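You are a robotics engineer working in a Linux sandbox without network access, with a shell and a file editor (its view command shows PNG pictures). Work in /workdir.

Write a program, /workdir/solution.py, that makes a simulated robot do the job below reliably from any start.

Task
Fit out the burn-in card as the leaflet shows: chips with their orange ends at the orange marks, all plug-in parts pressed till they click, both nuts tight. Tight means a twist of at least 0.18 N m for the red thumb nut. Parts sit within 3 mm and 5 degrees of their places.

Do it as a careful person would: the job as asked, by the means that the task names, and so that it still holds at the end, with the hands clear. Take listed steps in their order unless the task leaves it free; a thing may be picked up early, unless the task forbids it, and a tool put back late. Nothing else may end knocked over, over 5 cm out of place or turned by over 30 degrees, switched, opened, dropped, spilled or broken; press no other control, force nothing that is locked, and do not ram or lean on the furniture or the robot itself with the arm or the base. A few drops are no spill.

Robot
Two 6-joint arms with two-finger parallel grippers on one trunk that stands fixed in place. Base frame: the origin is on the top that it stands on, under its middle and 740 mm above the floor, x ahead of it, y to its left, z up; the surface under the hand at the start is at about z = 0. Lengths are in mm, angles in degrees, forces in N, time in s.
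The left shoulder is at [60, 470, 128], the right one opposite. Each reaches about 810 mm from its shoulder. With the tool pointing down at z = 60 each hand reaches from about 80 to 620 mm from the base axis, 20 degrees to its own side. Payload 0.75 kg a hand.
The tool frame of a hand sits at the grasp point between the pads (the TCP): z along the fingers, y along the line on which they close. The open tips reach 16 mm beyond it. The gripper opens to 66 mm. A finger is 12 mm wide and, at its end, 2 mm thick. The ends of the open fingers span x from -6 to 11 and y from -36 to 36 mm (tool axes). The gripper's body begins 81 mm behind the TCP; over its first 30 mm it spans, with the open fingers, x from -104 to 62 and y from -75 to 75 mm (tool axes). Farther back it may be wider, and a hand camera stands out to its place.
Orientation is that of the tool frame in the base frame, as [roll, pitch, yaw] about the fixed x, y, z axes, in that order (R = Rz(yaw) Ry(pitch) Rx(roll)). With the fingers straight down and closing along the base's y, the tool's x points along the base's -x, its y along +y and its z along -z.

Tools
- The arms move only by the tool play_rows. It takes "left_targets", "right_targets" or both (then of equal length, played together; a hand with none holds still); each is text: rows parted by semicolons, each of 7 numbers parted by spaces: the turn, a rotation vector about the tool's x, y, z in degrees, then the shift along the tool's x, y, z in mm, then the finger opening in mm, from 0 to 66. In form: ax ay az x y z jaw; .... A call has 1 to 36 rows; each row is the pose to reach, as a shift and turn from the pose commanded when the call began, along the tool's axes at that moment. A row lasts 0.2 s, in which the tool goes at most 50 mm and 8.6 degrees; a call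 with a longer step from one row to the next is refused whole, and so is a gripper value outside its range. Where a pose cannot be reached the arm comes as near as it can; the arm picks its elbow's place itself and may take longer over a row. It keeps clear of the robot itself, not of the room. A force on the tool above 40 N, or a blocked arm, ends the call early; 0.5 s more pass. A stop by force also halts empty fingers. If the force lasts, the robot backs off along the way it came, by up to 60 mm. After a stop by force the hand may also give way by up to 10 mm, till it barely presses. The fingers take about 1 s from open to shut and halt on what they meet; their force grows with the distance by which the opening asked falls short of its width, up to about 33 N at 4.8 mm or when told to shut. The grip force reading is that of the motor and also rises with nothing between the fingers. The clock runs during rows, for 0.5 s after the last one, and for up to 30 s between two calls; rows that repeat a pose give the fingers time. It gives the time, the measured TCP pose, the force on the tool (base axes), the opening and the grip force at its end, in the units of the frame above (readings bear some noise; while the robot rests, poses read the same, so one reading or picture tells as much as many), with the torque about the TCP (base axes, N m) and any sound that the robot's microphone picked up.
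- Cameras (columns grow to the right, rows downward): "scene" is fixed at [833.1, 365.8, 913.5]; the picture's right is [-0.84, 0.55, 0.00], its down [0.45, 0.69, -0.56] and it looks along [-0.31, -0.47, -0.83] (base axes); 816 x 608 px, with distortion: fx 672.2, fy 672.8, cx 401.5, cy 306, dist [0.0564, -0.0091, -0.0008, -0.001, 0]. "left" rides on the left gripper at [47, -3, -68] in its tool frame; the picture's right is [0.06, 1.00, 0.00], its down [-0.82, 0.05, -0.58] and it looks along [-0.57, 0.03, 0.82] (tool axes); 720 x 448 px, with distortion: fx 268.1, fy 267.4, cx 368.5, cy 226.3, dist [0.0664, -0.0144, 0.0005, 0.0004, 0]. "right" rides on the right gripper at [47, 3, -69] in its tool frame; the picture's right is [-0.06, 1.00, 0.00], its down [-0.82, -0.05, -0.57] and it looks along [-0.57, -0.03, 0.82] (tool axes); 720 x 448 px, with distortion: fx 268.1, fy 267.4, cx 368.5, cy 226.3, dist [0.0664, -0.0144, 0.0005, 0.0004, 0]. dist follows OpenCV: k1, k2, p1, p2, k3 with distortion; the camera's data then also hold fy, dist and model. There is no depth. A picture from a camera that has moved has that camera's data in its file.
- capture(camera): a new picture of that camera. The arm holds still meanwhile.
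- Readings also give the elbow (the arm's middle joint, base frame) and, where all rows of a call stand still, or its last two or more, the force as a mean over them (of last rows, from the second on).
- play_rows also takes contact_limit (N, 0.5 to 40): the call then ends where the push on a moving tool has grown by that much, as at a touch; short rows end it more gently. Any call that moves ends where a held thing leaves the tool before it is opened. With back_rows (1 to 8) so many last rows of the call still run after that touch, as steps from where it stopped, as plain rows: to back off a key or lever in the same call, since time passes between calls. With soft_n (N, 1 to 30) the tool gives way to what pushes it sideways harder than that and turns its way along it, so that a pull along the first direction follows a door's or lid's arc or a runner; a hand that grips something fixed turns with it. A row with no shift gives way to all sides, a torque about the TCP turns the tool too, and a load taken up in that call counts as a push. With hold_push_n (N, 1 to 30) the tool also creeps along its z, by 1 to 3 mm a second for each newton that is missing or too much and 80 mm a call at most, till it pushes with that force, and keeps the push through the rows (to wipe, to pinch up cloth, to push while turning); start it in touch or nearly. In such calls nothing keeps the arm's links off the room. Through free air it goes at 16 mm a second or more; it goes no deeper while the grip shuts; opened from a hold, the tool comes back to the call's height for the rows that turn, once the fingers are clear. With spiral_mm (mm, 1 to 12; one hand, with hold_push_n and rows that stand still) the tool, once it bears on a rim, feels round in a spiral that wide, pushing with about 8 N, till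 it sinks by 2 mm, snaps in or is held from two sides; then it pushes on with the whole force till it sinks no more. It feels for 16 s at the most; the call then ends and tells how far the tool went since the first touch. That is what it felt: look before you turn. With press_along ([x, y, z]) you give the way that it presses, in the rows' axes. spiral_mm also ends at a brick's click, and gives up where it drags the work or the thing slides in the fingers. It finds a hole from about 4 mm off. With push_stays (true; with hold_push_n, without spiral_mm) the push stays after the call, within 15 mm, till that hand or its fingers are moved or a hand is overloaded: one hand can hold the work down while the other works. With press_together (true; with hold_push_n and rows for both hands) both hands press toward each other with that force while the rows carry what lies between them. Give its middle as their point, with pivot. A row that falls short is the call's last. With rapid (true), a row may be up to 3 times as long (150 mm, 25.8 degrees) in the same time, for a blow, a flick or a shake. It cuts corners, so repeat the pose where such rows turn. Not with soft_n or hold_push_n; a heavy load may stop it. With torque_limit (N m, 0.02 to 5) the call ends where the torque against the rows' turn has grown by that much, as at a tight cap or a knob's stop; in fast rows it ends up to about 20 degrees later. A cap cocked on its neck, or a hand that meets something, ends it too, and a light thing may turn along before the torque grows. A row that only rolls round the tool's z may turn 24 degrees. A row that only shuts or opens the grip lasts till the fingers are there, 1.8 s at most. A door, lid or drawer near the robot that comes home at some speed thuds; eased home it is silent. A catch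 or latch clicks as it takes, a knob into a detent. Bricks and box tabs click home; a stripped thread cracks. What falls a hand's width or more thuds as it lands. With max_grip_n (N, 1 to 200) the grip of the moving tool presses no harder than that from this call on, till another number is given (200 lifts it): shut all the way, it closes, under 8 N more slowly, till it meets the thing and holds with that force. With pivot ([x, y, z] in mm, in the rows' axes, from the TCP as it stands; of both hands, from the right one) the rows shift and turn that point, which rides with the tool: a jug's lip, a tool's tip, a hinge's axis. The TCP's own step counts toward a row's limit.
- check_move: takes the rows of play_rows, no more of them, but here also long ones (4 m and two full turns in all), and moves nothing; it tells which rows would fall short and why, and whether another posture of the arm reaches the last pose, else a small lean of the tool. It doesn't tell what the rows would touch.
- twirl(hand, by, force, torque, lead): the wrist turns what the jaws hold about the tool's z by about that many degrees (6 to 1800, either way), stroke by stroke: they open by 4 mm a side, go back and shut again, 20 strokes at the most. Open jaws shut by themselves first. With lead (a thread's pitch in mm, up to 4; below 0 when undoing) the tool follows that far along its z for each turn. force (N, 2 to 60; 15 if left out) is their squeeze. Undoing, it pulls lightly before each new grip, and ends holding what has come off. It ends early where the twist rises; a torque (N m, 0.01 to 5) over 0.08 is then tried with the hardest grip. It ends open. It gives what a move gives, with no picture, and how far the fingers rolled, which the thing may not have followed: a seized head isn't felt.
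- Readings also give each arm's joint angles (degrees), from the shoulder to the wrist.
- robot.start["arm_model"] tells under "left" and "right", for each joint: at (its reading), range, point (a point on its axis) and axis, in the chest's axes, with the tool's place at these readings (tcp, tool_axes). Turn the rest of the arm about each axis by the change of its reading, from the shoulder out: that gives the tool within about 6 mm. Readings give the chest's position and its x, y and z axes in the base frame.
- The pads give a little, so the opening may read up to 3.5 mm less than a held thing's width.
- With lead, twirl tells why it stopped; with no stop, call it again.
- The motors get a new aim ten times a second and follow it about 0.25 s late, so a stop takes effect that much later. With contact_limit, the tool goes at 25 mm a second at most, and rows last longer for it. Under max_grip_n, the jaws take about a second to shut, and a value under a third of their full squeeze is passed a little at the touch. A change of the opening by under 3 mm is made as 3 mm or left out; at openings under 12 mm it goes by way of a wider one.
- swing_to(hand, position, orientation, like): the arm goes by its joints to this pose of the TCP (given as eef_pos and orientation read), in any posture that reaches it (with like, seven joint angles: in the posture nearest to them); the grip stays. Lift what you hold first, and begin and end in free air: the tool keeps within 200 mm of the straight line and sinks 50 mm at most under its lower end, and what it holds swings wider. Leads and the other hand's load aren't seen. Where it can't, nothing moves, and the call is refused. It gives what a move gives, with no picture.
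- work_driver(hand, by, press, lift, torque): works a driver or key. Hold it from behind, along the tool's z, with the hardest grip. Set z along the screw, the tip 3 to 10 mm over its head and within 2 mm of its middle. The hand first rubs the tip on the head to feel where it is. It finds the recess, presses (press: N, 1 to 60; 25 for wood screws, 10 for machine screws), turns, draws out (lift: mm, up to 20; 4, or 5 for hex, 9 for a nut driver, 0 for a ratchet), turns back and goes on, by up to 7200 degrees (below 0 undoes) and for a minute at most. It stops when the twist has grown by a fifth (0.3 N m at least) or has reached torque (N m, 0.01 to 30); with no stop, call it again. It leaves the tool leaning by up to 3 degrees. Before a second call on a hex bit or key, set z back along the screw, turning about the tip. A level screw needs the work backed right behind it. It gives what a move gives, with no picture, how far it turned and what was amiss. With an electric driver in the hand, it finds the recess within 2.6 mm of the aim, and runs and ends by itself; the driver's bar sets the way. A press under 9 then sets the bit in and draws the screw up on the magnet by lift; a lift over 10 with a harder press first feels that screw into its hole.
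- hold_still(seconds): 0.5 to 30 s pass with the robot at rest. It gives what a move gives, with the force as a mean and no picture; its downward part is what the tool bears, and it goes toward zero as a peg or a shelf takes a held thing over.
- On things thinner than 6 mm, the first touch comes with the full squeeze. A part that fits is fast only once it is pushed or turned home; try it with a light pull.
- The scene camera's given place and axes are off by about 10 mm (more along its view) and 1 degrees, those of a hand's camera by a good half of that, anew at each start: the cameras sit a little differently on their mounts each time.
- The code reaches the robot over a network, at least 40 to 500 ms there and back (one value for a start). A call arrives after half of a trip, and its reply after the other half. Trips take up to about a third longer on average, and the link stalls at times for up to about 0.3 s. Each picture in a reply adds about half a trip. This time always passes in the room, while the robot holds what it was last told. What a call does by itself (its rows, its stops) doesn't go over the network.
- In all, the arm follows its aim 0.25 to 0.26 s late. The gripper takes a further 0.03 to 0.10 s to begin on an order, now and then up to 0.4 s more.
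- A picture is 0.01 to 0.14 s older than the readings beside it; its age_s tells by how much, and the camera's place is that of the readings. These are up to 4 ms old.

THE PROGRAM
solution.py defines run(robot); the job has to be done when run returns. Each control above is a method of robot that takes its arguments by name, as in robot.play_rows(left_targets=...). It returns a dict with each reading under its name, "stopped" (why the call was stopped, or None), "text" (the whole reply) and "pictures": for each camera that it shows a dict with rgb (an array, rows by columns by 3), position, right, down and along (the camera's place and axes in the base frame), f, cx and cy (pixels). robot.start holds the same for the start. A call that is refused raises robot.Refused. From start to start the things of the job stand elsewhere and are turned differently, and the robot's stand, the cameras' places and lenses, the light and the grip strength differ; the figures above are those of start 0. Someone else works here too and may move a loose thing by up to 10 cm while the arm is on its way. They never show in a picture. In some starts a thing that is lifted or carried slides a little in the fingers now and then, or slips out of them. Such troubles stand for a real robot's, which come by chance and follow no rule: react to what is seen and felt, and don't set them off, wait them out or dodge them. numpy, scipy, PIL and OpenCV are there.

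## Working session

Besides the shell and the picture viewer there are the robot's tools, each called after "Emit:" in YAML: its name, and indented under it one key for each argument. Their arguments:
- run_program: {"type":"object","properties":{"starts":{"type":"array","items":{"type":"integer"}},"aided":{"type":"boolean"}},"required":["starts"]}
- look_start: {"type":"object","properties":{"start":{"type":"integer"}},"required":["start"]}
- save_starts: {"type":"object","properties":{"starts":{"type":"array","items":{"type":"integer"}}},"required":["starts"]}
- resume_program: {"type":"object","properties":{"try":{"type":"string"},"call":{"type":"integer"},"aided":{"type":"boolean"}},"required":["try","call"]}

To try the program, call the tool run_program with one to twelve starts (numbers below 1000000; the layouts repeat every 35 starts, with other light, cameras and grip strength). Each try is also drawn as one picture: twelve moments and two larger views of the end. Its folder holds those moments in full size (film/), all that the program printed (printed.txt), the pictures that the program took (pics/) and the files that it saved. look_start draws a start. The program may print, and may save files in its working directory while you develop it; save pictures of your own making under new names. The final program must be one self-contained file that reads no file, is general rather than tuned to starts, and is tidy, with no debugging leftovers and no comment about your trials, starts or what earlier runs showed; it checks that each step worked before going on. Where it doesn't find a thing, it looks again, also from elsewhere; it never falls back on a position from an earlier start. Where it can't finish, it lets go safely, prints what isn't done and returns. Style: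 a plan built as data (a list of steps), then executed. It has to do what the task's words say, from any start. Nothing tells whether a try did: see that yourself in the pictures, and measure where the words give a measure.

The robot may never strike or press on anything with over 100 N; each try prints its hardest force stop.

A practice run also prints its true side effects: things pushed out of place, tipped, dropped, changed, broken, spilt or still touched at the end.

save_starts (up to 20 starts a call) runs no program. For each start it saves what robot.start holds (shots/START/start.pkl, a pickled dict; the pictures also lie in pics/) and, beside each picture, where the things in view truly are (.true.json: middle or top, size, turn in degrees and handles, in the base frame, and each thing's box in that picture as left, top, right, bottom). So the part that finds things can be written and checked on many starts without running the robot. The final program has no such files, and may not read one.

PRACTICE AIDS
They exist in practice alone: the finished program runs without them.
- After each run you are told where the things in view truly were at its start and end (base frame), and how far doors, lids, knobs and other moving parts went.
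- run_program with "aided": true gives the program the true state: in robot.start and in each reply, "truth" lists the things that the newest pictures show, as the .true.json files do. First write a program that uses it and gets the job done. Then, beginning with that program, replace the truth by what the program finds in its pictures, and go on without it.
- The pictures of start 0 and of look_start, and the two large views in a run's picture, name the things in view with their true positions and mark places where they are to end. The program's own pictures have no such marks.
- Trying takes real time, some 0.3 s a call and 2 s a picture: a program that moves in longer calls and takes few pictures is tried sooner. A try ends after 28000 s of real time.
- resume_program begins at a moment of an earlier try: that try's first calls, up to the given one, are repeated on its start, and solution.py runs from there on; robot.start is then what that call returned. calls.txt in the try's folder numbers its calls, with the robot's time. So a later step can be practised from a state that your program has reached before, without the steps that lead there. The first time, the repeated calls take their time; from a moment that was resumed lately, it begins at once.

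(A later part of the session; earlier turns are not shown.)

```bash
cd /workdir && cat src/80_bench.py src/82_looking.py
```

```text
# ---------------------------------------------------------------- the workplace

PARKED = {"left": np.array([25, -20, 95, 0, 100, 0.]), "right": np.array([-25, -20, 95, 0, 100, 0.])}


class Bench:
    """The robot and all that it knows about its table. The card's pose anchors the frame of every measurement."""

    def __init__(self, robot):
        self.robot = robot
        self.arms = {side: Arm(robot, side) for side in ("left", "right")}
        self.card = self.leaflet = self.table = self.scene_pose = self.active = None
        self.trays, self.parts, self.fixtures = [], [], []
        self.lost = []  # where parts have gone missing
        self.card_lost = False
        self.done = set()  # names of steps

    def space(self, without=None):
        solids = card_solids(self.card) + leaflet_solids(self.leaflet) + self.fixtures
        solids += [solid for tray in self.trays for solid in tray_solids(*tray)]
        solids += [part.solid() for part in self.parts if part is not without]
        ring = carry(turn(2, np.arange(0, 360, 30)), [X])[:, 0]
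        bases = [arm.model.base()[:3, 3] * (1, 1, 0) + radius * ring + top * Z
                 for arm in self.arms.values() for radius, top in ((104, 25), (78, 170))]
        return Space(solids, bases)

    def places(self, part, anyhow=False):
        """Poses in which a part can be set down for a new grasp: on flat ground, with room around it."""
        kind, (x, y), space = part.kind, self.card[:2, 3], self.space(part)
        rests = [np.eye(4)]
        if kind is not BAR and (anyhow or not kind.squat or part.pose[2, 2] < -.5):
            rests += [turn(axis, angle) for axis in range(1 + anyhow) for angle in (90, -90)]
        room, count, spacing = (20, 300, 15) if kind is BAR else (kind.size[:2].max() / 2 + 13, 20, 70)
        poses = resting_poses(kind, space.open_spots((x - 220, y - 400), (x + 120, y + 400), room, count, spacing), rests)
        poses = poses[space.above(carry(poses, kind.rims.only(slice(None, None, 3)).points), 9) > -9.5]
        return (poses[:100, None] @ kind.equals[:2]).reshape(-1, 4, 4) if kind is BAR else poses

    def forget(self, part):
        """Notes that a part is no longer where it was."""
        self.parts.remove(part)
        self.done.discard(part.site)
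        self.lost.append(part.pose[:3, 3])

    def move_card(self, pose):
        """Notes that the card stands elsewhere now, with all that is on it."""
        for part in self.parts:
            if self.on_card(part.pose[:3, 3]):
                part.pose = level(pose) @ inv(self.card) @ part.pose
        self.card = level(pose)

    def find_card_again(self):
        self.use(None)
        fit = find_card(self.scene(), .4)
        if fit is None:
            raise Mishap("the card is not to be seen")
        self.move_card(fit.pose)
        self.card_lost = False

    def clear_view(self):
        """Lifts both hands off the table's middle before anything on it is known."""
        for arm in self.arms.values():
            arm.aim = arm.q - 8 * SHOULDER
            arm.regain_aim()
            arm.travel(PARKED[arm.side], Space([block(shift(250, 0, 100), (300, 700, 200))]))

    def scene(self):
        view = View(self.robot.capture(camera="scene")["pictures"]["scene"])
        view.pose = view.pose if self.scene_pose is None else self.scene_pose
        return view

    def take_bearings(self):
        view = self.scene()
        fit = find_card(view, .55)
        if fit is None:
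            raise Mishap("the card is not to be seen")
        sight = fit.pose[:3, 3] - view.eye
        self.card = level(shift(-sight * fit.pose[2, 3] / sight[2]) @ fit.pose)
        view.pose = self.scene_pose = self.card @ inv(fit.pose) @ view.pose
        self.leaflet, self.trays, self.table = find_leaflet(view), find_trays(view), find_table(view, self.card)
        if self.leaflet is None:
            raise Mishap("the leaflet is not to be seen")

    def use(self, side):
        """Gives one arm the table to itself, or parks both."""
        for arm in self.arms.values():
            if arm.side != side and np.abs(arm.q - PARKED[arm.side]).max() > 5:
                arm.travel(PARKED[arm.side], self.space())
        self.active = self.arms.get(side)
        return self.active

    def learn_fingers(self, arm, view):
        """Finds where the camera sits on the hand."""
        edges = finger_edges(view.opening)
        bare = view.unmasked(arm.model.mount())
        starts = shift(steps_around(6) if not arm.model.finger_sights else np.zeros((1, 3)))
        radii = (3, 2) if arm.model.finger_sights else (16, 10, 6, 4, 3, 2)
        fit = best_fit([bare], lambda eye: edges, starts, [6, 6, 6, .6, .6, .6], radii, .9, least=6., prior=np.eye(4))
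        if fit.hits >= 48:
            arm.model.add_fingers(bare, fit)
            arm.place_view(view)

    def learn_card(self, arm, view):
        """Improves an arm's calibration by a picture of the card. Gives the fit, or None where it is poor."""
        known = len(arm.model.card_sights)
        turns = steps_around(3, (3, 3, 0) if known < 2 else (1, 1, 0) if known < 6 else (0, 0, 0))
        starts = [view.pose @ twist([0, 0, 0, *step]) @ inv(view.pose) @ self.card for step in turns]
        radii, spread = ((14, 10, 6, 4, 3, 2, 2), [30, 30, 30, 6, 6, 6]) if known < 6 else ((5, 3, 2, 2), [4, 4, 4, 1, 1, 1])
        fit = best_fit([view], card_edges, starts, spread, radii, .8)
        if fit.share < .65 or fit.hits < 60:
            return None
        arm.model.add_card(view.q, view, fit, self.card)
        arm.place_view(view)
        return fit

    def calibrate(self, side, count=9):
        """Shows the card to a hand's camera from postures that differ as much as they can."""
        arm, space = self.use(side), self.space()
        target = carry(self.card, (0, 40 * np.sign(arm.shoulder[1]), BOARD_Z))
        visited = []
        while len(arm.model.card_sights) < count:
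            if len(visited) > 2 * count:
                raise Mishap(f"the {side} camera does not make out the card")
            settled = len(arm.model.card_sights) >= 3
            options = [arm.viewpoints(target, distance, (0, 15, 30, 45), space, 25 if settled else 55)
                       for distance in (200, 260, 330)]
            q, sights = (np.vstack(column) for column in zip(*options))
            novelty = np.min([np.linalg.norm((q - old) * (2, 2, 1, 1, 1, .4), axis=1) for old in visited], 0) if visited else 0
            visited.append(q[np.argmax(novelty * (.3 + settled) - 60 * sights[:, 2] - .15 * np.abs(q - arm.q).max(1))])
            arm.travel(visited[-1], space, OPEN if len(visited) % 3 else 30., 20 if settled else 45)
            view = arm.capture()
            self.learn_fingers(arm, view)
            self.learn_card(arm, view)

    def ground(self, point, kind):
        """How a part may rest near a point: as pairs of a tilt and the height of its lowest corner."""
        ways = [(np.eye(4), 0.)]
        for pose, size in self.trays:
            local = carry(inv(pose), point)[:2]
            beyond = np.abs(local) - np.array(size) / 2
            ways[0] = (np.eye(4), TRAY_FLOOR) if beyond.max() < 0 else ways[0]
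            axis = int(beyond.argmax())
            if abs(beyond.max() + 2) < .6 * kind.size[0] + 4:
                hinge = np.cross(Z, pose[:3, axis] * np.sign(local[axis]))
                ways += [(twist([0, 0, 0, *hinge * angle]), height) for angle, height in ((-6, TRAY_FLOOR), (17, 0), (25, 0))]
        return ways

    def on_card(self, point):
        return (np.abs(carry(inv(self.card), point)) < np.array(CARD_SIZE) / 2)[:2].all()

    def on_table(self, point):
        """Whether a loose part is to be expected at a point: not on the leaflet, an arm's base or the card."""
        leaflet = carry(inv(self.leaflet), point)
        return (cv2.pointPolygonTest(self.table, tuple(point[:2]), True) > -5 and not self.on_card(point)
                and not (leaflet[0] < 0 and abs(leaflet[1]) < 210)
                and all(np.linalg.norm((point - arm.model.base()[:3, 3])[:2]) > 95 for arm in self.arms.values()))

    def unobstructed(self, view, part=None):
        """A picture without the card, the leaflet and the known parts; or without those that may hide or mimic one part."""
        solids = [card_solids(self.card)[0], np.vstack(leaflet_solids(self.leaflet))]
        if part is None:
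            return view.without(solids + [other.solid() for other in self.parts])
        solids = solids[not self.on_table(part.pose[:3, 3]):]
        distance = np.linalg.norm(part.pose[:3, 3] - view.eye)
        return view.without(solids + [other.solid() for other in self.parts if other is not part and (
            other.kind.colour == part.kind.colour or np.linalg.norm(other.pose[:3, 3] - view.eye) < distance)])

    def missing(self):
        """How many parts of each kind are neither in sight nor in a hand."""
        known = [part.kind for part in self.parts] + [arm.part.kind for arm in self.arms.values() if arm.part]
        return {kind: kind.count - known.count(kind) for kind in KINDS if known.count(kind) < kind.count}

    def at_rest(self, kind, pose):
        """A measured pose, set level on the table or a tray if it nearly is so."""
        up, floor = upward(pose), self.ground(pose[:3, 3], kind)[0][1]
        if kind.flips and pose[2, 2] < -.5:
            pose = pose @ turn(0, 180)
        lowest = kind.solid(pose)[:, 2].min()
        if up[2] < np.cos(np.radians(4)) or kind is BAR:
            return shift(0, 0, max(0, -lowest)) @ pose
        pose = nudge(pose, [0, 0, 0, *np.degrees(np.cross(up, Z))])
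        return kind.set_on(pose, floor) if lowest < floor + 2.5 else pose


# ---------------------------------------------------------------- looking for parts

LABEL_CONTRAST = .04
SHARP = .7  # pixels a millimetre that it takes to tell a plain face from a labelled one


def look_at(bench, target, distance, rate):
    """Takes a picture of a point, along the line of sight that `rate` likes best among the free ones."""
    space, options = bench.space(), []
    for arm, farther in itertools.product(bench.arms.values(), (0, 50, 120)):
        q, sights = arm.viewpoints(target, distance + farther, (0, 15, 30, 45, 55), space, 16)
        if len(q):
            hidden = space.above(target - sights[:, None] * np.arange(35, distance, 8)[:, None], 0) < 0
            scores = rate(sights) - hidden - np.abs(q - arm.q).max(1) / 700 - farther / 200 - .2 * (arm is not bench.active)
            options.append((scores.max(), arm, q[scores.argmax()]))
    if not options:
        raise Mishap("no hand can bring its camera there")
    _, arm, q = max(options, key=lambda option: option[0])
    bench.use(arm.side).travel(q, space, OPEN)
    return arm.capture()


def recognise(bench, views):
    """Adds the missing parts that the pictures show."""
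    if BAR in bench.missing():
        score, pose = find_bar([bench.unobstructed(view) for view in views], bench.on_table)
        bench.parts += [Part(BAR, pose)] if score > .5 else []
    wanted = {kind: count for kind, count in bench.missing().items() if kind is not BAR}
    bench.parts += find_parts([bench.unobstructed(view) for view in views], wanted, bench.ground, bench.on_table)


def survey(bench):
    """Looks over both trays, quarter by quarter."""
    for tray, _ in sorted(bench.trays, key=lambda tray: tray[0][1, 3]):
        for x, y in ((-70, -70), (80, -70), (80, 70), (-70, 70)):
            towards = unit(-tray[:3, :2] @ (x, y) / 250 - Z)
            yield look_at(bench, carry(tray, (x, y, 10)), 250, lambda sights: 3 * sights @ towards)


def strange_spots(bench):
    """Points at which the scene camera sees the colour of a missing part, likeliest first."""
    bench.use(None)
    view = bench.unobstructed(bench.scene())
    colours = dict.fromkeys("orange" if kind is CHIP else kind.colour for kind in bench.missing())
    found = [[point for point in seeds(view, colour, 1.5 if colour == "orange" else 4) if bench.on_table(point)]
             for colour in colours]
    return [point for rank in itertools.zip_longest(*found) for point in rank if point is not None]


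def search(bench):
    """Looks about till no part is missing: where one was lost, and then wherever the scene camera sees its colour."""
    looked = []
    for targets in (lambda: bench.lost, lambda: strange_spots(bench)[:8]):
        for target in targets() if bench.missing() else []:
            if bench.missing() and all(np.linalg.norm(target - old) > 50 for old in looked):
                looked.append(target)
                recognise(bench, [look_at(bench, target * (1, 1, 0) + 15 * Z, 220, lambda sights: -2 * sights[:, 2])])
    bench.lost = []


def measure(bench, part, view, spread=(1.5, 1.5, 1, .5, .5, 2)):
    """The pose of a known part by one picture, or None where it is not there."""
    views = [bench.unobstructed(view, part)]
    fits = [fit_part(views, part.kind, part.pose, spread, (8, 5, 3, 2)),
            fit_edges(views, part.kind.edges, part.pose, spread, (4, 3, 2, 2), least=4.)]
    fit = max(fits, key=lambda fit: fit.hits)
    LOG.append(dict(tag="measure", kind=part.kind.name, was=part.pose, pose=fit.pose, hits=[(f.hits, f.seen) for f in fits], agree=agreement(views, part.kind, fit.pose)))
    return fit.pose if fit.share > .45 and agreement(views, part.kind, fit.pose) > .42 else None


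def check_neighbours(bench, view, part):
    """Forgets those other loose parts that a picture should show well and does not."""
    for other in [other for other in bench.parts if other is not part and not other.site and other.kind is not BAR]:
        shown = match(bench.unobstructed(view, other), other.kind, other.pose[None])[1][0]
        if shown > .8 and np.linalg.norm(other.pose[:3, 3] - view.eye) < 230:
            if measure(bench, other, view, (3, 3, 2, 1, 1, 4)) is None and identify([view], other.kind, other.pose[:3, 3], bench.ground)[0] < .5:
                bench.forget(other)


def sight_part(bench, part, view):
    """The pose of a part by a new picture, in which its neighbours have to be where they were, too."""
    check_neighbours(bench, view, part)
    seen = measure(bench, part, view)
    if seen is None:
        bench.forget(part)
    if bench.lost:
        raise Mishap("a part is not where it was")
    return seen


def inspect_bar(bench, part):
    """Looks down on both ends of the bar."""
    ends = carry(part.pose, [(x, 0, 0) for x in (-100, 100)])
    views = [bench.unobstructed(look_at(bench, end, 170, lambda sights: -4 * sights[:, 2]), part) for end in ends]
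    poses = part.pose @ shift(np.arange(-30, 31, 2.)[:, None] * X)
    start = poses[sum(score * shown for score, shown in (match(view, BAR, poses) for view in views)).argmax()]
    fit = max((fit_part(views, BAR, pose, [4, 4, 3, 1, 1, 2], (10, 6, 4, 2)) for pose in (part.pose, start)), key=lambda fit: fit.hits)
    LOG.append(dict(tag="bar", was=part.pose, pose=fit.pose, hits=(fit.hits, fit.seen)))
    if fit.share < .45 or agreement(views, BAR, fit.pose) < .42:
        bench.forget(part)
        raise Mishap("the clamp bar is not where it was")
    part.pose, part.oriented = bench.at_rest(BAR, fit.pose), True


def inspect(bench, part):
    """Looks at a part from close by, and from more sides till it is clear which face is its top."""
    kind, views = part.kind, []
    if kind is BAR:
        return inspect_bar(bench, part)
    tops = np.array(list({tuple(np.round(way[:3, 2])): way for way in kind.lookalikes}.values()))
    sharpness, contrast = np.zeros((2, len(tops)))
    for _ in range(6):
        normals = (part.pose @ tops)[:, :3, 2]
        unseen = normals[(sharpness < SHARP) & (normals[:, 2] > -.7) & bool(kind.label) & (not part.oriented)]

        def rate(sights):
            stale = sum(ramp(sights @ unit(part.pose[:3, 3] - old.eye), .8, 1) for old in views)
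            return ramp(-sights @ unseen.T, .25, .65).sum(1) - (1 if views else 4) * np.abs(sights[:, 2] + .83) - stale

        views.append(look_at(bench, part.pose[:3, 3], 135, rate))
        bare = [bench.unobstructed(view, part) for view in views]
        part.pose = fit_part(bare, kind, part.pose, [4, 4, 2, 3, 3, 6], (8, 5, 3, 2)).pose if len(views) == 1 else part.pose
        if len(views) == 1 and not part.oriented:
            score, pose = identify(bare, kind, part.pose[:3, 3], bench.ground)
            part.pose = pose if score > agreement(bare, kind, part.pose) + .03 else part.pose
        part.pose = fit_part(bare, kind, part.pose, [3, 3, 2, 3, 3, 4]).pose
        seen = sight_part(bench, part, views[-1])
        if kind.label and not part.oriented:
            for k, top in enumerate(tops):
                sharp, stands_out = label_contrast(bare[-1], kind, seen @ top)
                sharpness[k], contrast[k] = (sharp, stands_out) if sharp > sharpness[k] else (sharpness[k], contrast[k])
            clear, hidden = sharpness >= SHARP, (part.pose @ tops)[:, 2, 2] < -.7
            labelled = clear & (contrast > LABEL_CONTRAST)
            LOG.append(dict(tag="label", kind=kind.name, sharpness=sharpness.copy(), contrast=contrast.copy()))
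            if labelled.any():
                part.pose = part.pose @ tops[np.argmax(contrast * labelled)]
            elif hidden.any() and (clear | hidden).all():
                part.pose = part.pose @ tops[hidden.argmax()]
            else:
                continue
            part.pose, part.oriented = fit_part(bare, kind, part.pose, [2, 2, 2, 2, 2, 2], (3, 2)).pose, True
        if len(views) > 1 or upward(part.pose)[2] > np.cos(np.radians(4)):
            part.pose, part.oriented = bench.at_rest(kind, part.pose), True
            return
    raise Mishap(f"the top of the {kind.name} is not to be made out")
```

```bash
cd /workdir && cat src/85_handling.py src/87_fitting.py
```

```text
# ---------------------------------------------------------------- picking up and setting down


def centred(hold, grasp):
    """A part's pose in the hand once the pads have squared and centred it, given the grasp that was meant."""
    slide = offset(inv(grasp), hold)
    return nudge(inv(grasp), slide * (1, 0, 1, 0, 1, 0))


def descend(arm, tool, up, depth):
    """Takes the fingertips down along `up` to a pose, in stages that are short enough for the shoulder's arc.

    Gives how far they have stayed above it.
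    """
    stray = depth * np.linalg.norm(unit(arm.slopes(TIP)[:3, 1]) + up)
    for height in np.linspace(depth, 0, int(stray / 2.4) + 2)[1:]:
        goal = shift(height * up) @ tool
        arm.trim(goal, TIP, .6)
        if arm.lower(carry(goal, TIP)[2], TIP) > 2.5:
            break
    return arm.height(TIP) - carry(tool, TIP)[2]


def pick(bench, part, move):
    """Takes a part, aiming by a last look at it."""
    arm, up = bench.use(move.arm.side), upward(part.pose)
    arm.travel(arm.model.joints(shift(HOVER * up) @ part.pose @ move.grasp), bench.space(), OPEN)
    seen = sight_part(bench, part, arm.capture())
    tool = seen @ move.grasp
    depth = part.kind.solid(seen)[:, 2].max() - carry(tool, finger_points(0))[:, 2].min()
    arm.approach(tool, TIP, depth + 4, move.width + GAPE)
    left = descend(arm, tool, up, depth)
    LOG.append(dict(tag="note", what="pick", error=offset(tool @ shift(TIP), arm.tool @ shift(TIP)), depth=depth))
    if left > 2.5:
        part.oriented = False
        raise Mishap(f"the fingers met something beside the {part.kind.name}")
    arm.grip(0)
    if not -5 < arm.width - move.width < 2.5:
        arm.grip(max(arm.width, move.width) + GAPE)
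        part.oriented = False
        raise Mishap(f"the fingers did not close on the {part.kind.name} as they should")
    arm.part, arm.held_width, arm.clicked = part, move.width, False
    arm.grasped = arm.hold = centred(inv(arm.tool) @ seen, move.grasp)
    bench.parts.remove(part)
    if part.kind is BAR and 12 < seen[2, 3] < 30 and not bench.fixtures:
        bench.fixtures.append(BAR.solid(shift(0, 0, -BAR.size[2]) @ seen))  # its supports
    arm.glide(shift(HOVER * up) @ tool, 12)


def sight_hold(arm, view):
    """Measures how the part sits between the fingers. It is taken to have slid only where that fits clearly better."""
    kind, tool = arm.part.kind, arm.tool
    if arm.width < arm.held_width - 5:
        raise Mishap(f"the {kind.name} has slipped out of the fingers")
    view, axes = view.unmasked(view.pose), np.kron(np.eye(2), tool[:3, :3])

    def fit(hold, spread):
        return fit_edges([view], kind.edges, tool @ hold, axes @ np.diag(spread) ** 2 @ axes.T, (4, 3, 2, 2), least=4.)

    slides = [(x, 0, z, 0, angle, 0) for x, z, angle in steps_around(1, (4, 4, 5)) * (2.5, 2.5, 1.5 if kind is BAR else 5)]
    holds = nudge(arm.grasped, np.array(slides))
    likeliest = np.argsort(-match(view, kind, tool @ holds)[0])[:8]
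    held = fit(arm.grasped, [1.5, .5, 1.5, .5, 1, .5])
    slid = max((fit(hold, [2, .5, 2, .5, 4, .5]) for hold in [arm.grasped, *holds[likeliest]]), key=lambda fit: fit.hits)
    LOG.append(dict(tag="hold", kind=kind.name, was=arm.grasped, hold=inv(tool) @ held.pose, slid=inv(tool) @ slid.pose, tool=tool, hits=[(f.hits, f.seen) for f in (held, slid)]))
    if slid.hits > 1.2 * held.hits + 3 and slid.share > .45:
        arm.grasped = arm.hold = inv(tool) @ slid.pose
    else:
        arm.hold = inv(tool) @ held.pose if held.share > .35 else arm.grasped


def sight_card(bench, arm, view):
    """Where the card stands by a picture from close by, in the arm's own reckoning."""
    solids = [part.solid() for part in bench.parts] + ([arm.part.kind.solid(arm.tool @ arm.hold)] if arm.part else [])
    views = [view.without(solids)]
    fit = fit_edges(views, card_edges, bench.card, [1.5, 1.5, 1.5, .3, .3, .4], (7, 5, 3, 2, 2))
    if fit.share < .55:
        starts = [bench.card @ shift(x, y, 0) @ turn(2, yaw / 3) for x, y, yaw in steps_around(7, (2, 2, 1))]
        fit = best_fit(views, card_edges, starts, [6, 6, 1.5, .3, .3, 2], (10, 7, 5, 3, 2, 2), .65)
    LOG.append(dict(tag="cardfit", pose=fit.pose, hits=fit.hits, seen=fit.seen))
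    if fit.share < .5 or fit.hits < 12:
        bench.card_lost = True
        raise Mishap("the card is not where it was")
    if (np.array(apart(level(fit.pose), bench.card)) > (3.5, 1)).any():
        bench.move_card(fit.pose)
    return fit.pose


def foot_of(arm):
    """The middle of the held part's lower face, in the tool's frame."""
    pose = arm.tool @ arm.hold
    up = upward(pose)
    return carry(inv(arm.tool), pose[:3, 3] + up * ((arm.part.kind.solid(pose) - pose[:3, 3]) @ up).min())


def bring(bench, arm, place, height):
    """Carries the held part to some height over a place."""
    arm.travel(arm.model.joints(shift(0, 0, height) @ place @ inv(arm.hold)), bench.space())


def let_go(bench, arm, pose):
    """Opens the fingers and lifts the hand off the part, which is left at that pose."""
    part = arm.part
    arm.relax()
    arm.grip(arm.held_width + GAPE - 2)
    arm.part, part.pose = None, pose
    bench.parts.append(part)
    arm.rise(HOVER - 5, 8)
    return part


def set_down(bench, arm, place):
    """Stands the held part on the table or a tray."""
    bring(bench, arm, place, HOVER)
    sight_hold(arm, arm.capture())
    tool, foot = place @ inv(arm.hold), foot_of(arm)
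    arm.approach(tool, foot, 6)
    arm.trim(tool, foot, 1.2)
    left = arm.lower(carry(tool, foot)[2] - 5, foot) - 5
    LOG.append(dict(tag="down", error=offset(tool, arm.tool), left=left))
    if left > 6:
        raise Mishap(f"something lies where the {arm.part.kind.name} was to be set down")
    return let_go(bench, arm, shift(offset(tool, arm.tool)[:3] * (1, 1, 0)) @ place)


def put_aside(bench, arm):
    """Sets the held part down wherever the hand can do so most easily."""
    part, space = arm.part, bench.space()
    sight_hold(arm, arm.capture())
    part.pose = arm.tool @ arm.hold
    places = bench.places(part, anyhow=True)
    grasp = Grasps(inv(arm.hold)[None], np.array([arm.held_width]), np.zeros(1))
    for lift in (0, 4, 10):
        costs = hold_costs(arm, space, shift(0, 0, lift) @ places, grasp, .25)[:, 0]
        costs += apart(part.pose, places)[0] / 400 + (places[:, 2, 2] < .5) * (.3 + part.kind.squat)
        if np.isfinite(costs).any():
            return set_down(bench, arm, places[costs.argmin()])
    raise Mishap(f"there is nowhere to set the {part.kind.name} down")


def clear_away(bench, part, pose):
    """Moves a loose part well away from a pose. Tells whether a hand could."""
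    inspect(bench, part)
    places = bench.places(part, anyhow=True)
    move = plan_move(list(bench.arms.values()), bench.space(part), part, places[apart(pose, places)[0] > 120], [], .25)
    if move:
        pick(bench, part, move)
        set_down(bench, move.arm, move.place)
    return bool(move)


def loose_parts(bench, pose):
    """The parts that are not fitted yet, nearest to a pose first."""
    return sorted((part for part in bench.parts if not part.site), key=lambda part: apart(part.pose, pose)[0])


def fetch(bench, kind, seat):
    """Brings a loose part into a hand in a grasp that suits a seat. Gives the arm, and the seat as that grasp turns it."""
    for part in loose_parts(bench, bench.card @ seat)[::-1]:
        if part.kind is not kind and bench.on_card(part.pose[:3, 3]):
            clear_away(bench, part, bench.card)
    loose = [part for part in loose_parts(bench, bench.card @ seat) if part.kind is kind]
    if not loose:
        raise Mishap(f"the {kind.name} is not to be found")
    loose = [part for part in loose if bench.on_card(part.pose[:3, 3])] or loose
    for part in loose:
        for _ in range(6):
            inspect(bench, part)
            goals = bench.card @ seat @ kind.equals
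            move = plan_move(list(bench.arms.values()), bench.space(part), part, goals, bench.places(part), 1.)
            LOG.append(dict(tag="move", kind=kind.name, pose=part.pose, move=move and (move.arm.side, move.grasp, move.width, move.place, move.final, move.cost)))
            if move is None:
                break
            pick(bench, part, move)
            if move.final:
                return move.arm, inv(bench.card) @ move.place
            set_down(bench, move.arm, move.place)
    neighbours = [part for part in loose_parts(bench, loose[0].pose)[1:3] if part.kind is not BAR]
    any(clear_away(bench, part, loose[0].pose) for part in neighbours)
    raise Mishap(f"no hand can get at the {kind.name}")


# ---------------------------------------------------------------- fitting parts to the card

GAP = 3.5  # how far over a rim or a stud a part is lined up
HOPS = ((0, 0), (0, 0), (1, 0), (-1, 0), (0, .9), (0, -.9), (1, .9), (-1, -.9), (1, -.9), (-1, .9), (2, 0), (-2, 0))
HELD_PUSHES, BARE_PUSHES = (14, 18, 21, 24), (12, 17, 21, 25, 28, 31, 34, 38)


def line_up(bench, arm, seat, rim):
    """Holds the part just over a rim that lies that high above its seat. Gives the tool's pose for the seat itself."""
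    for _ in range(4):
        view, before = arm.capture(), arm.tool
        sight_hold(arm, view)
        tool = sight_card(bench, arm, view) @ seat @ inv(arm.hold)
        arm.approach(shift(0, 0, rim) @ tool, foot_of(arm), GAP)
        if apart(before, arm.tool)[0] < 4:
            return tool
    raise Mishap(f"the {arm.part.kind.name} does not line up with its place")


def proud(arm, place):
    """How far the held part's highest corner is from being down at a place."""
    return (arm.part.kind.solid(arm.tool @ arm.hold) - arm.part.kind.solid(place))[:, 2].max()


def entries(bench, arm, seat, rim, push=0):
    """Lowers the held part past a rim, feeling for the way in. Yields its place whenever it seems to have entered."""
    bring(bench, arm, bench.card @ seat, rim + 22)
    for along, across in HOPS:
        tool, foot = line_up(bench, arm, seat, rim), foot_of(arm)
        place, floor, sideways = tool @ arm.hold, carry(tool, foot)[2], unit(tool[:3, 1] * (1, 1, 0))
        tool = shift(across * sideways + along * np.cross(sideways, Z) + rim * Z) @ tool
        arm.trim(tool, foot, turning=min(2, arm.part.kind.size[0] / 57))
        LOG.append(dict(tag="line", hop=(along, across), error=offset(tool @ shift(foot), arm.tool @ shift(foot))))
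        arm.lower(floor + rim - (4 if push else 6), foot)
        touch, aim = arm.height(foot) - floor, arm.aim
        LOG.append(dict(tag="touch", below=rim - touch, error=offset(tool @ shift(foot), arm.tool @ shift(foot))))
        if push:
            arm.press(arm.tool, push, foot)
        sight_hold(arm, arm.capture())
        LOG.append(dict(tag="touch", below=rim - arm.height(foot) + floor, corner=rim - proud(arm, place), error=offset(tool @ shift(foot), arm.tool @ shift(foot)), clicked=arm.clicked))
        if arm.clicked or proud(arm, place) < rim - (.7 if push else 2.5):
            yield place
        arm.ease(aim, rest=0)
        arm.hang(floor + rim + GAP, foot)


def press_home(arm, point, pushes):
    """Presses harder and harder, till a click is heard, the tool strays, or the force nears that of a stop."""
    contact = arm.tool
    for force in pushes:
        if arm.clicked or np.linalg.norm(arm.force) > 35:
            break
        arm.press(contact, force, point)
        strayed = carry(arm.tool, point) - carry(contact, point)
        LOG.append(dict(tag="press", force=force, strayed=strayed, read=arm.force, clicked=arm.clicked))
        if np.linalg.norm(strayed[:2]) > 1.8 or strayed[2] < -8:
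            break


def sight_seat(bench, arm, part, seat):
    """Measures a part on the card. Gives how it is nudged off its seat, or None where the picture does not show it."""
    view = arm.capture()
    card = sight_card(bench, arm, view)
    part.pose = card @ inv(bench.card) @ part.pose
    seen = measure(bench, part, view, (1.5, 1.5, .7, .5, .5, 2))
    part.pose = bench.card @ inv(card) @ (part.pose if seen is None else seen)
    LOG.append(dict(tag="off", error=None if seen is None else offset(card @ seat, seen)))
    return None if seen is None else offset(card @ seat, seen)


def tamp(bench, part):
    """Presses a part that stands in its socket with the shut fingertips. Tells whether it clicked."""
    pokes, arms = Grasps.pokes(part.kind), list(bench.arms.values())
    costs = np.array([hold_costs(arm, bench.space(part), part.pose[None], pokes, 2.)[0] for arm in arms])
    which, how = np.unravel_index(costs.argmin(), costs.shape)
    arm, poke = bench.use(arms[which].side), inv(bench.card) @ part.pose @ pokes.poses[how]
    arm.travel(arm.model.joints(shift(0, 0, HOVER) @ bench.card @ poke), bench.space(), OPEN)
    tool, arm.clicked = sight_card(bench, arm, arm.capture()) @ poke, False
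    arm.grip(0)
    arm.approach(tool, TIP, 6)
    arm.trim(tool, TIP, .5)
    left = arm.lower(carry(tool, TIP)[2] - 5, TIP) - 5
    LOG.append(dict(tag="note", what="tamp", left=left, lean=np.degrees(np.arccos(-tool[2, 2]))))
    if -3.5 < left < 4:
        with contextlib.suppress(Mishap):  # a stop by force does no harm here
            press_home(arm, TIP, BARE_PUSHES)
    arm.relax()
    arm.rise(HOVER, 8)
    return arm.clicked


def plug_in(bench, step):
    """Sets a part into its socket and presses it till it clicks."""
    arm, seat = fetch(bench, step.kind, step.seat)
    for place in entries(bench, arm, seat, step.rim, 10):
        with contextlib.suppress(Mishap):
            press_home(arm, foot_of(arm), HELD_PUSHES)
        left = proud(arm, place)
        LOG.append(dict(tag="note", what="pressed", left=left, clicked=arm.clicked))
        if arm.clicked or left < step.rim - 2:
            part = let_go(bench, arm, shift(0, 0, 0 if arm.clicked else left) @ bench.card @ seat)
            if not (arm.clicked or tamp(bench, part)):
                part.oriented = False
                break
            part.pose, part.site = bench.card @ seat, step.name
            return
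    raise Mishap(f"the {step.kind.name} does not click into {step.name}")


def lay_on(bench, step):
    """Lowers a part over what is to keep it in place, lets go, and sees that it sits right."""
    arm, seat = fetch(bench, step.kind, step.seat)
    for place in entries(bench, arm, seat, step.rim):
        foot = foot_of(arm)
        arm.lower(carry(place @ inv(arm.hold), foot)[2] - 3, foot)
        LOG.append(dict(tag="note", what="laid", left=proud(arm, place), error=offset(place, arm.tool @ arm.hold)))
        if offset(place, arm.tool @ arm.hold)[2] < 2.5:
            part = let_go(bench, arm, bench.card @ seat)
            off = sight_seat(bench, arm, part, seat)
            if off is None or np.linalg.norm(off[:3]) > 2.6 or np.linalg.norm(off[3:5 + (step.kind is not NUT)]) > 4:
                part.oriented = False
                raise Mishap(f"the {step.kind.name} does not sit right")
            part.site = step.name
            return
    raise Mishap(f"the {step.kind.name} does not go down at {step.name}")
```

```bash
cd /workdir && cat src/88_nuts.py src/90_plan.py dev/spy.py dev/full.py dev/n1.py
```

```text
# ---------------------------------------------------------------- turning the nuts

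ROLL = np.eye(6)[5]
STROKE = (-160., 160.)
PITCH = 1.25
NUT_GRASP = TIP * Z - 5 * Z  # the point of the tool that goes to the middle of a nut


def stand_over(bench, nut):
    """Sets open fingers around a nut on its stud, as upright as an arm can, with the wrist's roll on the stud's axis."""
    lean, azimuth = (v.ravel() for v in np.meshgrid(np.arange(0, 31, 2), np.arange(0, 360, 20)))
    stances = turn(2, azimuth) @ turn(1, 180 + lean) @ shift(-NUT_GRASP)
    centre, space, options = carry(inv(bench.card), nut.pose[:3, 3]), bench.space(nut), []
    for arm in bench.arms.values():
        q = arm.model.joints(shift(nut.pose[:3, 3]) @ stances) * (1 - ROLL)
        for k in np.nonzero(within_limits(q, 4))[0]:
            options.append((lean[k] + 8 * ramp(q[k, 2], 50, 20) + 8 * ramp(q[k, 4], 30, 8), arm, stances[k], q[k]))
    for _, arm, stance, q in sorted(options, key=lambda option: option[0]):
        frames = arm.model.frames(q + np.arange(0, 360, 30)[:, None] * ROLL)
        if (space.clearance(frames, finger_points(NUT.size[0] + GAPE)[:1], 0) > -2).all():
            break
    else:
        raise Mishap("no hand can stand over the nut")
    arm, q = bench.use(arm.side), q + STROKE[0] * ROLL
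    stance = shift(-nut.pose[:3, 3]) @ arm.model.tool(q)
    arm.travel(q - 5 * SHOULDER, bench.space(), OPEN)
    tool = shift(carry(sight_card(bench, arm, arm.capture()), centre)) @ stance
    LOG.append(dict(tag="note", what="stance", side=arm.side, q=q, lean=np.degrees(np.arccos(-tool[2, 2]))))
    arm.approach(tool, TIP, 18, NUT.size[0] + GAPE)
    if descend(arm, tool, Z, 14) > 6:
        raise Mishap("the fingers met something beside the nut")
    return arm


def wind(arm, angle):
    """Rolls the wrist's aim to an angle. Gives the twist that is left in the joint, in N m."""
    arm.play([np.where(ROLL, angle, arm.aim)], rest=1)
    return np.radians(arm.aim - arm.q - arm.lag(arm.q, True))[5] * arm.STIFFNESS[5]


def run_down(bench, step):
    """Turns a nut with a grip so light that it slips once the nut has met the bar."""
    nut = next(part for part in bench.parts if part.site == step.after)
    arm = stand_over(bench, nut)
    checkpoint(bench, "over " + step.name)
    floor = carry(bench.card, step.seat[:3, 3])[2]
    for stroke in range(12):
        arm.grip(0, 7)
        width = arm.width
        arm.lower(max(arm.height(NUT_GRASP) - PITCH, floor), NUT_GRASP)
        twists = [wind(arm, angle) for angle in np.linspace(*STROKE, 5)[1:]]
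        trace("stroke", stroke, np.round(twists, 3).tolist(), "w %.1f %.1f" % (width, arm.width), offset(nut.pose, arm.tool @ shift(NUT_GRASP))[:3], [t["centre"] for t in SPY.truth or [] if "nut" in t["name"]])
        arm.grip(NUT.size[0] + GAPE - 2)
        wind(arm, STROKE[0])
        arm.capture()
        if min(twists[-2:]) > .06:
            break
    checkpoint(bench, "down " + step.name)
    arm.grip(0)
    for _ in range(25):
        before = arm.q[5]
        twist_left = wind(arm, arm.q[5] + 3)
        trace("tighten %.2f %.3f" % (arm.q[5] - before, twist_left))
        if twist_left > .3:
            break
    arm.relax()
    arm.grip(NUT.size[0] + GAPE - 2)
    arm.rise(HOVER, 8)
    nut.pose = bench.card @ step.seat
    sight_seat(bench, arm, nut, step.seat)


# ---------------------------------------------------------------- the plan

TRIES = 8  # for each step


@dataclass(eq=False)
class Step:
    """One line of the plan."""
    name: str
    action: callable
    kind: Kind = None
    seat: np.ndarray = None  # the pose of the fitted part in the card's frame
    rim: float = 0.  # how high over its seat the part meets what keeps it in place
    after: str = None  # the step whose work this one finishes

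    def __str__(self):
        return f"{self.kind.name} at {self.name}" if self.kind else self.name


def seat_of(kind, place, foot, yaw=0):
    return shift(*place[:2], BOARD_Z + foot - kind.foot) @ turn(2, yaw)


def plugging(name, kind, foot=1.4, yaw=0):
    return Step(name, plug_in, kind, seat_of(kind, SOCKETS[name], foot, yaw), SOCKETS[name][4] - foot)


def laying(name, kind, place, foot, rim, yaw=0):
    """The heights of the part's foot and of the rim count from the board."""
    return Step(name, lay_on, kind, seat_of(kind, place, foot, yaw), rim - foot)


def find_bearings(bench, _):
    bench.clear_view()
    bench.take_bearings()


def calibrate(bench, step):
    bench.calibrate(step.name.split()[1])


def find_all(bench, _):
    recognise(bench, list(survey(bench)))
    search(bench)


PLAN = [
    Step("find the card", find_bearings),
    Step("calibrate left arm", calibrate),
    Step("calibrate right arm", calibrate),
    Step("find the parts", find_all),
    *[plugging(name, CHIP, foot=.7) for name in ("U1", "U2", "U3", "U4")],
    *[laying(f"the top of {name}", SINK, SOCKETS[name], 10.4, 15.5) for name in ("U1", "U2", "U3", "U4")],
    laying("the studs", BAR, np.mean(list(STUDS.values()), 0), 38.4, STUD_TOP - BOARD_Z, yaw=90),
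    *[step for name, place in STUDS.items() for step in (
        laying(name, NUT, place, 55.4, STUD_TOP - BOARD_Z),
        Step(f"run the nut at {name} down", run_down, seat=seat_of(NUT, place, 48.4), after=name))],
    plugging("R1", YELLOW_LOAD),
    plugging("R2", RED_LOAD),
    plugging("R3", WHITE_LOAD),
    plugging("R4", BLUE_LOAD),
    plugging("F1", FUSE, yaw=90),
    plugging("F2", FUSE, yaw=90),
    plugging("K1", RELAY, yaw=90),
    plugging("J1", PLUG),
    plugging("J2", PLUG),
]


def recover(bench):
    """Gets the hands empty and into free air, and looks for whatever is missing."""
    arm = max(bench.arms.values(), key=lambda arm: (bool(arm.part), arm is bench.active))
    if bench.card is None or bench.leaflet is None:
        return
    if arm.part:
        arm.relax()
        arm.grip(0)
        if arm.width < arm.held_width - 5:
            bench.lost.append((arm.tool @ arm.hold)[:3, 3])
            arm.part = None
    if carry(arm.tool, TIP)[2] < STUD_TOP + 20:
        arm.rise(HOVER, 8)
    if bench.card_lost:
        bench.find_card_again()
    if arm.part:
        put_aside(bench, bench.use(arm.side))
    if bench.missing() and "find the parts" in bench.done:
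        search(bench)


def run(robot):
    bench, mishaps, troubled = Bench(robot), collections.Counter(), False
    while undone := [step for step in PLAN if step.name not in bench.done]:
        step = undone[0]
        try:
            if troubled:
                recover(bench)
            troubled = False
            step.action(bench, step)
            bench.done.add(step.name)
        except (Mishap, robot.Refused) as mishap:
            print(f"{step}: {mishap}")
            mishaps[step], troubled = mishaps[step] + 1, True
            if mishaps[step] >= TRIES:
                break
    bench.use(None)


# ================================================================ DEV
import os, pickle, sys, time, traceback
np.set_printoptions(precision=1, suppress=True, linewidth=200)
TRACE = open("trace.txt", "w", buffering=1)
def trace(*a): print("%d %.0fs" % (SPY.n, SPY.t), *a, file=TRACE)
class Log:
    def __init__(s, name): s.f = open(name, "wb")
    def append(s, d):
        d.setdefault("n", SPY.n); pickle.dump(d, s.f); s.f.flush(); t = d.get("tag")
        ln = lambda T: np.degrees(np.arccos(np.clip(-T[2, 2], -1, 1)))
        if t == "move":
            m = d["move"]; trace("move", d["kind"], d["pose"][:3, 3], "z", d["pose"][:3, 2], *(("NONE",) if m is None else (m[0], "w%d" % m[2], carry(m[1], TIP), "%.0f>%.0f c%.1f" % (ln(d["pose"] @ m[1]), ln(m[3] @ m[1]), m[5]), "final" if m[4] else m[3][:3, 3])))
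        elif t == "hold": trace("  hold", offset(d["was"], d["hold"]), offset(d["was"], d["slid"]), d["hits"])
        elif t == "cardfit": trace("  card", offset(BENCH[0].card, d["pose"]), d["hits"], d["seen"])
        elif t in ("line", "touch", "press", "down", "off", "label", "note"): trace("  " + t, *["%s=%s" % (k, round(v, 1) if isinstance(v, float) else np.round(v * 100) if k == "contrast" else v) for k, v in d.items() if k not in ("tag", "n")])
class Spy:
    n = t = 0; truth = None
    def attach(s, robot):
        s.r = robot; s.start = robot.start; s.Refused = robot.Refused; s.truth = robot.start.get("truth")
    def __getattr__(s, name):
        def call(**k):
            r = getattr(s.r, name)(**k)
            s.n += 1
            s.last = r; s.truth = r.get("truth", s.truth); s.t = r.get("time", s.t)
            extra = [l for l in r["text"].split("\n") if l and not l.startswith(("left", "right", "time", "chest", "truth", "stops so far"))] if name != "capture" else []
            if extra: trace("TEXT", name, extra)
            if r.get("stopped"): trace("STOP", name, r["stopped"])
            return r
        return call
SPY = Spy(); LOG = Log("log.pkl"); CALLS = Log("calls.pkl")
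_play = Arm.play
def spy_play(self, aims, jaw=None, rest=0, **o):
    q0 = self.q.copy()
    try: return _play(self, aims, jaw, rest, **o)
    finally: CALLS.append(dict(side=self.side, q0=q0, q=self.q.copy(), aims=np.array(aims), force=self.force, torque=SPY.last.get(self.side + "_wrist_torque"), width=self.width, extra=sys._getframe(1).f_code.co_name + "<" + sys._getframe(2).f_code.co_name + "<" + sys._getframe(3).f_code.co_name, tool=self.tool))
Arm.play = spy_play
def keep(tag, view, **more):
    LOG.append(dict(tag=tag, jpg=cv2.imencode(".jpg", view.rgb, [cv2.IMWRITE_JPEG_QUALITY, 98, cv2.IMWRITE_JPEG_SAMPLING_FACTOR, cv2.IMWRITE_JPEG_SAMPLING_FACTOR_444])[1], pose=view.pose.copy(), free=cv2.imencode(".png", view.free)[1], focal=view.focal, centre=view.centre, dist=view.dist, **more))
_cap = Arm.capture
def spy_cap(self):
    q0 = self.q.copy(); v = _cap(self)
    keep("view", v, side=self.side, q=self.q.copy(), q0=q0, tool=self.tool, opening=v.opening, who=sys._getframe(1).f_code.co_name, who2=sys._getframe(2).f_code.co_name,
         parts=[(p.kind.name, p.pose.copy(), p.site) for p in BENCH[0].parts], held=self.part and (self.part.kind.name, self.grasped), truth=SPY.truth)
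    return v
Arm.capture = spy_cap
_scene = Bench.scene
def spy_scene(b):
    v = _scene(b); keep("scene", v, who=sys._getframe(1).f_code.co_name, parts=[(p.kind.name, p.pose.copy(), p.site) for p in b.parts], truth=SPY.truth); return v
Bench.scene = spy_scene
BENCH = []
_bear = Bench.take_bearings
def spy_bear(b):
    _bear(b); LOG.append(dict(tag="room", card=b.card, leaflet=b.leaflet, trays=b.trays, table=b.table, scene=b.scene_pose, fixtures=b.fixtures, truth=SPY.truth))
Bench.take_bearings = spy_bear
def state(b):
    part = lambda p: p and (p.kind.name, p.pose, p.oriented, p.site)
    return dict(n=SPY.n, parts=[part(p) for p in b.parts], active=b.active and b.active.side, bench={k: v for k, v in vars(b).items() if k not in ("robot", "arms", "parts", "active")},
                arms={s: dict(part=part(a.part), model=vars(a.model), rest={k: v for k, v in vars(a).items() if k not in ("robot", "part", "model")}) for s, a in b.arms.items()})
def restore(s, robot):
    K = {k.name: k for k in KINDS}; part = lambda p: p and Part(K[p[0]], *p[1:])
    b = Bench.__new__(Bench); vars(b).update(s["bench"], robot=robot, parts=[part(p) for p in s["parts"]], arms={})
    for side, d in s["arms"].items():
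        a = b.arms[side] = Arm.__new__(Arm); a.model = Calibration.__new__(Calibration); vars(a.model).update(d["model"]); vars(a).update(d["rest"], robot=robot, part=part(d["part"]))
    b.active = b.arms.get(s["active"]); return b
STATES = open("states.pkl", "wb")
def checkpoint(b, name): pickle.dump((name, state(b)), STATES); STATES.flush(); trace("==", name)
def records(path):
    with open(path, "rb") as f:
        while True:
            try: yield pickle.load(f)
            except EOFError: return
def begin(robot):
    SPY.attach(robot)
    if os.path.exists("/workdir/resume.txt") and robot.start["time"] > 0:
        name, n = open("/workdir/resume.txt").read().split()
        s = [s for _, s in records(f"/workdir/runs/{name}/states.pkl") if s["n"] == int(n)][-1]; b = restore(s, SPY); SPY.n = s["n"]
        LOG.append(dict(tag="room", card=b.card, leaflet=b.leaflet, trays=b.trays, table=b.table, scene=b.scene_pose, truth=None))
    else: b = Bench(SPY)
    BENCH.append(b); return b
SKIP = ()
def run(robot):
    t0 = time.time(); bench, mishaps, troubled, failed = begin(robot), collections.Counter(), False, []
    try:
        while undone := [step for step in PLAN if step.name not in bench.done and step not in failed and step.name not in SKIP]:
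            step = undone[0]
            try:
                if troubled: checkpoint(bench, "recover"); recover(bench)
                troubled = False
                checkpoint(bench, str(step))
                step.action(bench, step)
                bench.done.add(step.name)
            except (Mishap, robot.Refused) as mishap:
                print(SPY.n, step.name[-6:], str(mishap)[:70]); trace("MISHAP", mishap)
                mishaps[step], troubled = mishaps[step] + 1, True
                if mishaps[step] >= 4: failed.append(step)
                if len(failed) > 3: break
        bench.use(None)
    except Exception:
        traceback.print_exc(file=TRACE); print(traceback.format_exc()[-300:])
    checkpoint(bench, "end"); print("FAILED" if failed else "ok", [s.name for s in failed], "calls", SPY.n, "sim %d real %d cpu %d" % (SPY.t, time.time() - t0, time.process_time()))
def nut_truth(nut):
    c = [t for t in SPY.truth or [] if "nut" in t["name"] and np.linalg.norm(np.subtract(t["centre"], nut.pose[:3, 3])[:2]) < 30]
    return [{k: v for k, v in t.items() if k not in ("name", "box", "size")} for t in c]
def tz(arm): return round(float(np.dot(SPY.last[arm.side + "_wrist_torque"], arm.tool[:3, 2])), 2)
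def bar_truth(): return [(t["centre"], t["tilt"], t["foot_top_z"]) for t in SPY.truth or [] if "bar" in t["name"]]
def look(arm, nut):
    arm.capture(); t = nut_truth(nut); BENCH[0].scene(); trace("   ", t, bar_truth()); return t[0]["foot_top_z"][0] if t else 0
def creep(arm, limit, step, count):
    out = []
    try:
        for k in range(count):
            left = wind(arm, arm.aim[5] + step); out.append("%.1f:%.2f/%.2f" % (arm.q[5], left, -tz(arm)))
            if left > limit: break
    except Mishap as m: trace(m)
    trace("creep", " ".join(out)); arm.relax(); arm.grip(NUT.size[0] + GAPE - 2)
def run(robot):
    bench = begin(robot)
    try:
        arm = bench.arms["right"]; arm.read(robot.start); arm.lose_aim(); arm.jaw = arm.width; arm.rise(40)
        nuts = {name: next(p for p in bench.parts if p.site == name) for name in ("S1", "S2")}
        for name, nut in nuts.items():
            nut.pose = shift(0, 0, 83 - nut.pose[2, 3]) @ nut.pose
            arm = stand_over(bench, nut)
            for k in range(3 if name == "S1" else 5):
                arm.grip(0, 4); stop = False
                try: trace([(round(wind(arm, a), 2), -tz(arm)) for a in (-55, 55, 160)])
                except Mishap as m: trace(m, arm.q[5]); stop = True
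                arm.grip(NUT.size[0] + GAPE - 2)
                wind(arm, STROKE[0]); trace("tip", carry(arm.tool, TIP * Z)); look(arm, nut)
                if arm.height(TIP) < 76: arm.hang(78, TIP)
                if stop: break
            arm.rise(HOVER, 8)
        checkpoint(bench, "near")
        for name, limit, step, count in (("S2", .2, 5, 38), ("S1", .2, 5, 38), ("S2", .35, 3, 40), ("S1", .35, 3, 40), ("S2", .35, 3, 40), ("S1", 3, 4, 40)):
            trace("=", name); nut = nuts[name]; arm = stand_over(bench, nut); look(arm, nut)
            arm.grip(0); creep(arm, limit, step, count); look(arm, nut)
            arm.rise(HOVER, 8)
        checkpoint(bench, "nuts done")
        arm = bench.use("right")
        for lean, azimuth in ((0, 60), (25, 60), (25, 15), (25, 105)):
            tool = shift(280, -20, 0) @ turn(2, azimuth) @ turn(1, 180 - lean) @ shift(-TIP)
            arm.travel(arm.model.joints(shift(0, 0, 45) @ tool), bench.space(), 0.)
            arm.approach(tool, TIP, 6); arm.lower(-4, TIP)
            trace("== press", lean, azimuth, arm.q, carry(arm.tool, TIP))
            contact = arm.tool
            for f in (5, 10, 15, 20, 15, 10, 15):
                arm.press(contact, f, TIP); arm.play([arm.aim], rest=3)
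            aim = arm.aim.copy()
            for j, d in ((0, 1.5), (3, 3), (4, 1.5), (2, .5), (1, .7)):
                for s in (1, 0, -1, 0):
                    arm.ease(aim + s * d * np.eye(6)[j], 2, 4)
            arm.relax(); arm.rise(HOVER, 8)
        tool = shift(330, 20, 150) @ turn(2, 60) @ turn(1, 180)
        arm.travel(arm.model.joints(tool), bench.space(), 0.)
        low = arm.aim.copy(); high = inverse(arm.shoulder, shift(0, 0, 12) @ forward(arm.shoulder, low))
        for how in ("swing", "rows"):
            for k in range(10):
                for aim in (high, low):
                    if how == "swing": arm.aim, arm.aim_known = aim, False; arm.regain_aim()
                    else: arm.ease(aim, 3, 1)
                trace(how, np.round(100 * (arm.aim - arm.q)), arm.tool[:3, 3])
    except Exception:
        traceback.print_exc(file=TRACE); print(traceback.format_exc()[-300:])
```

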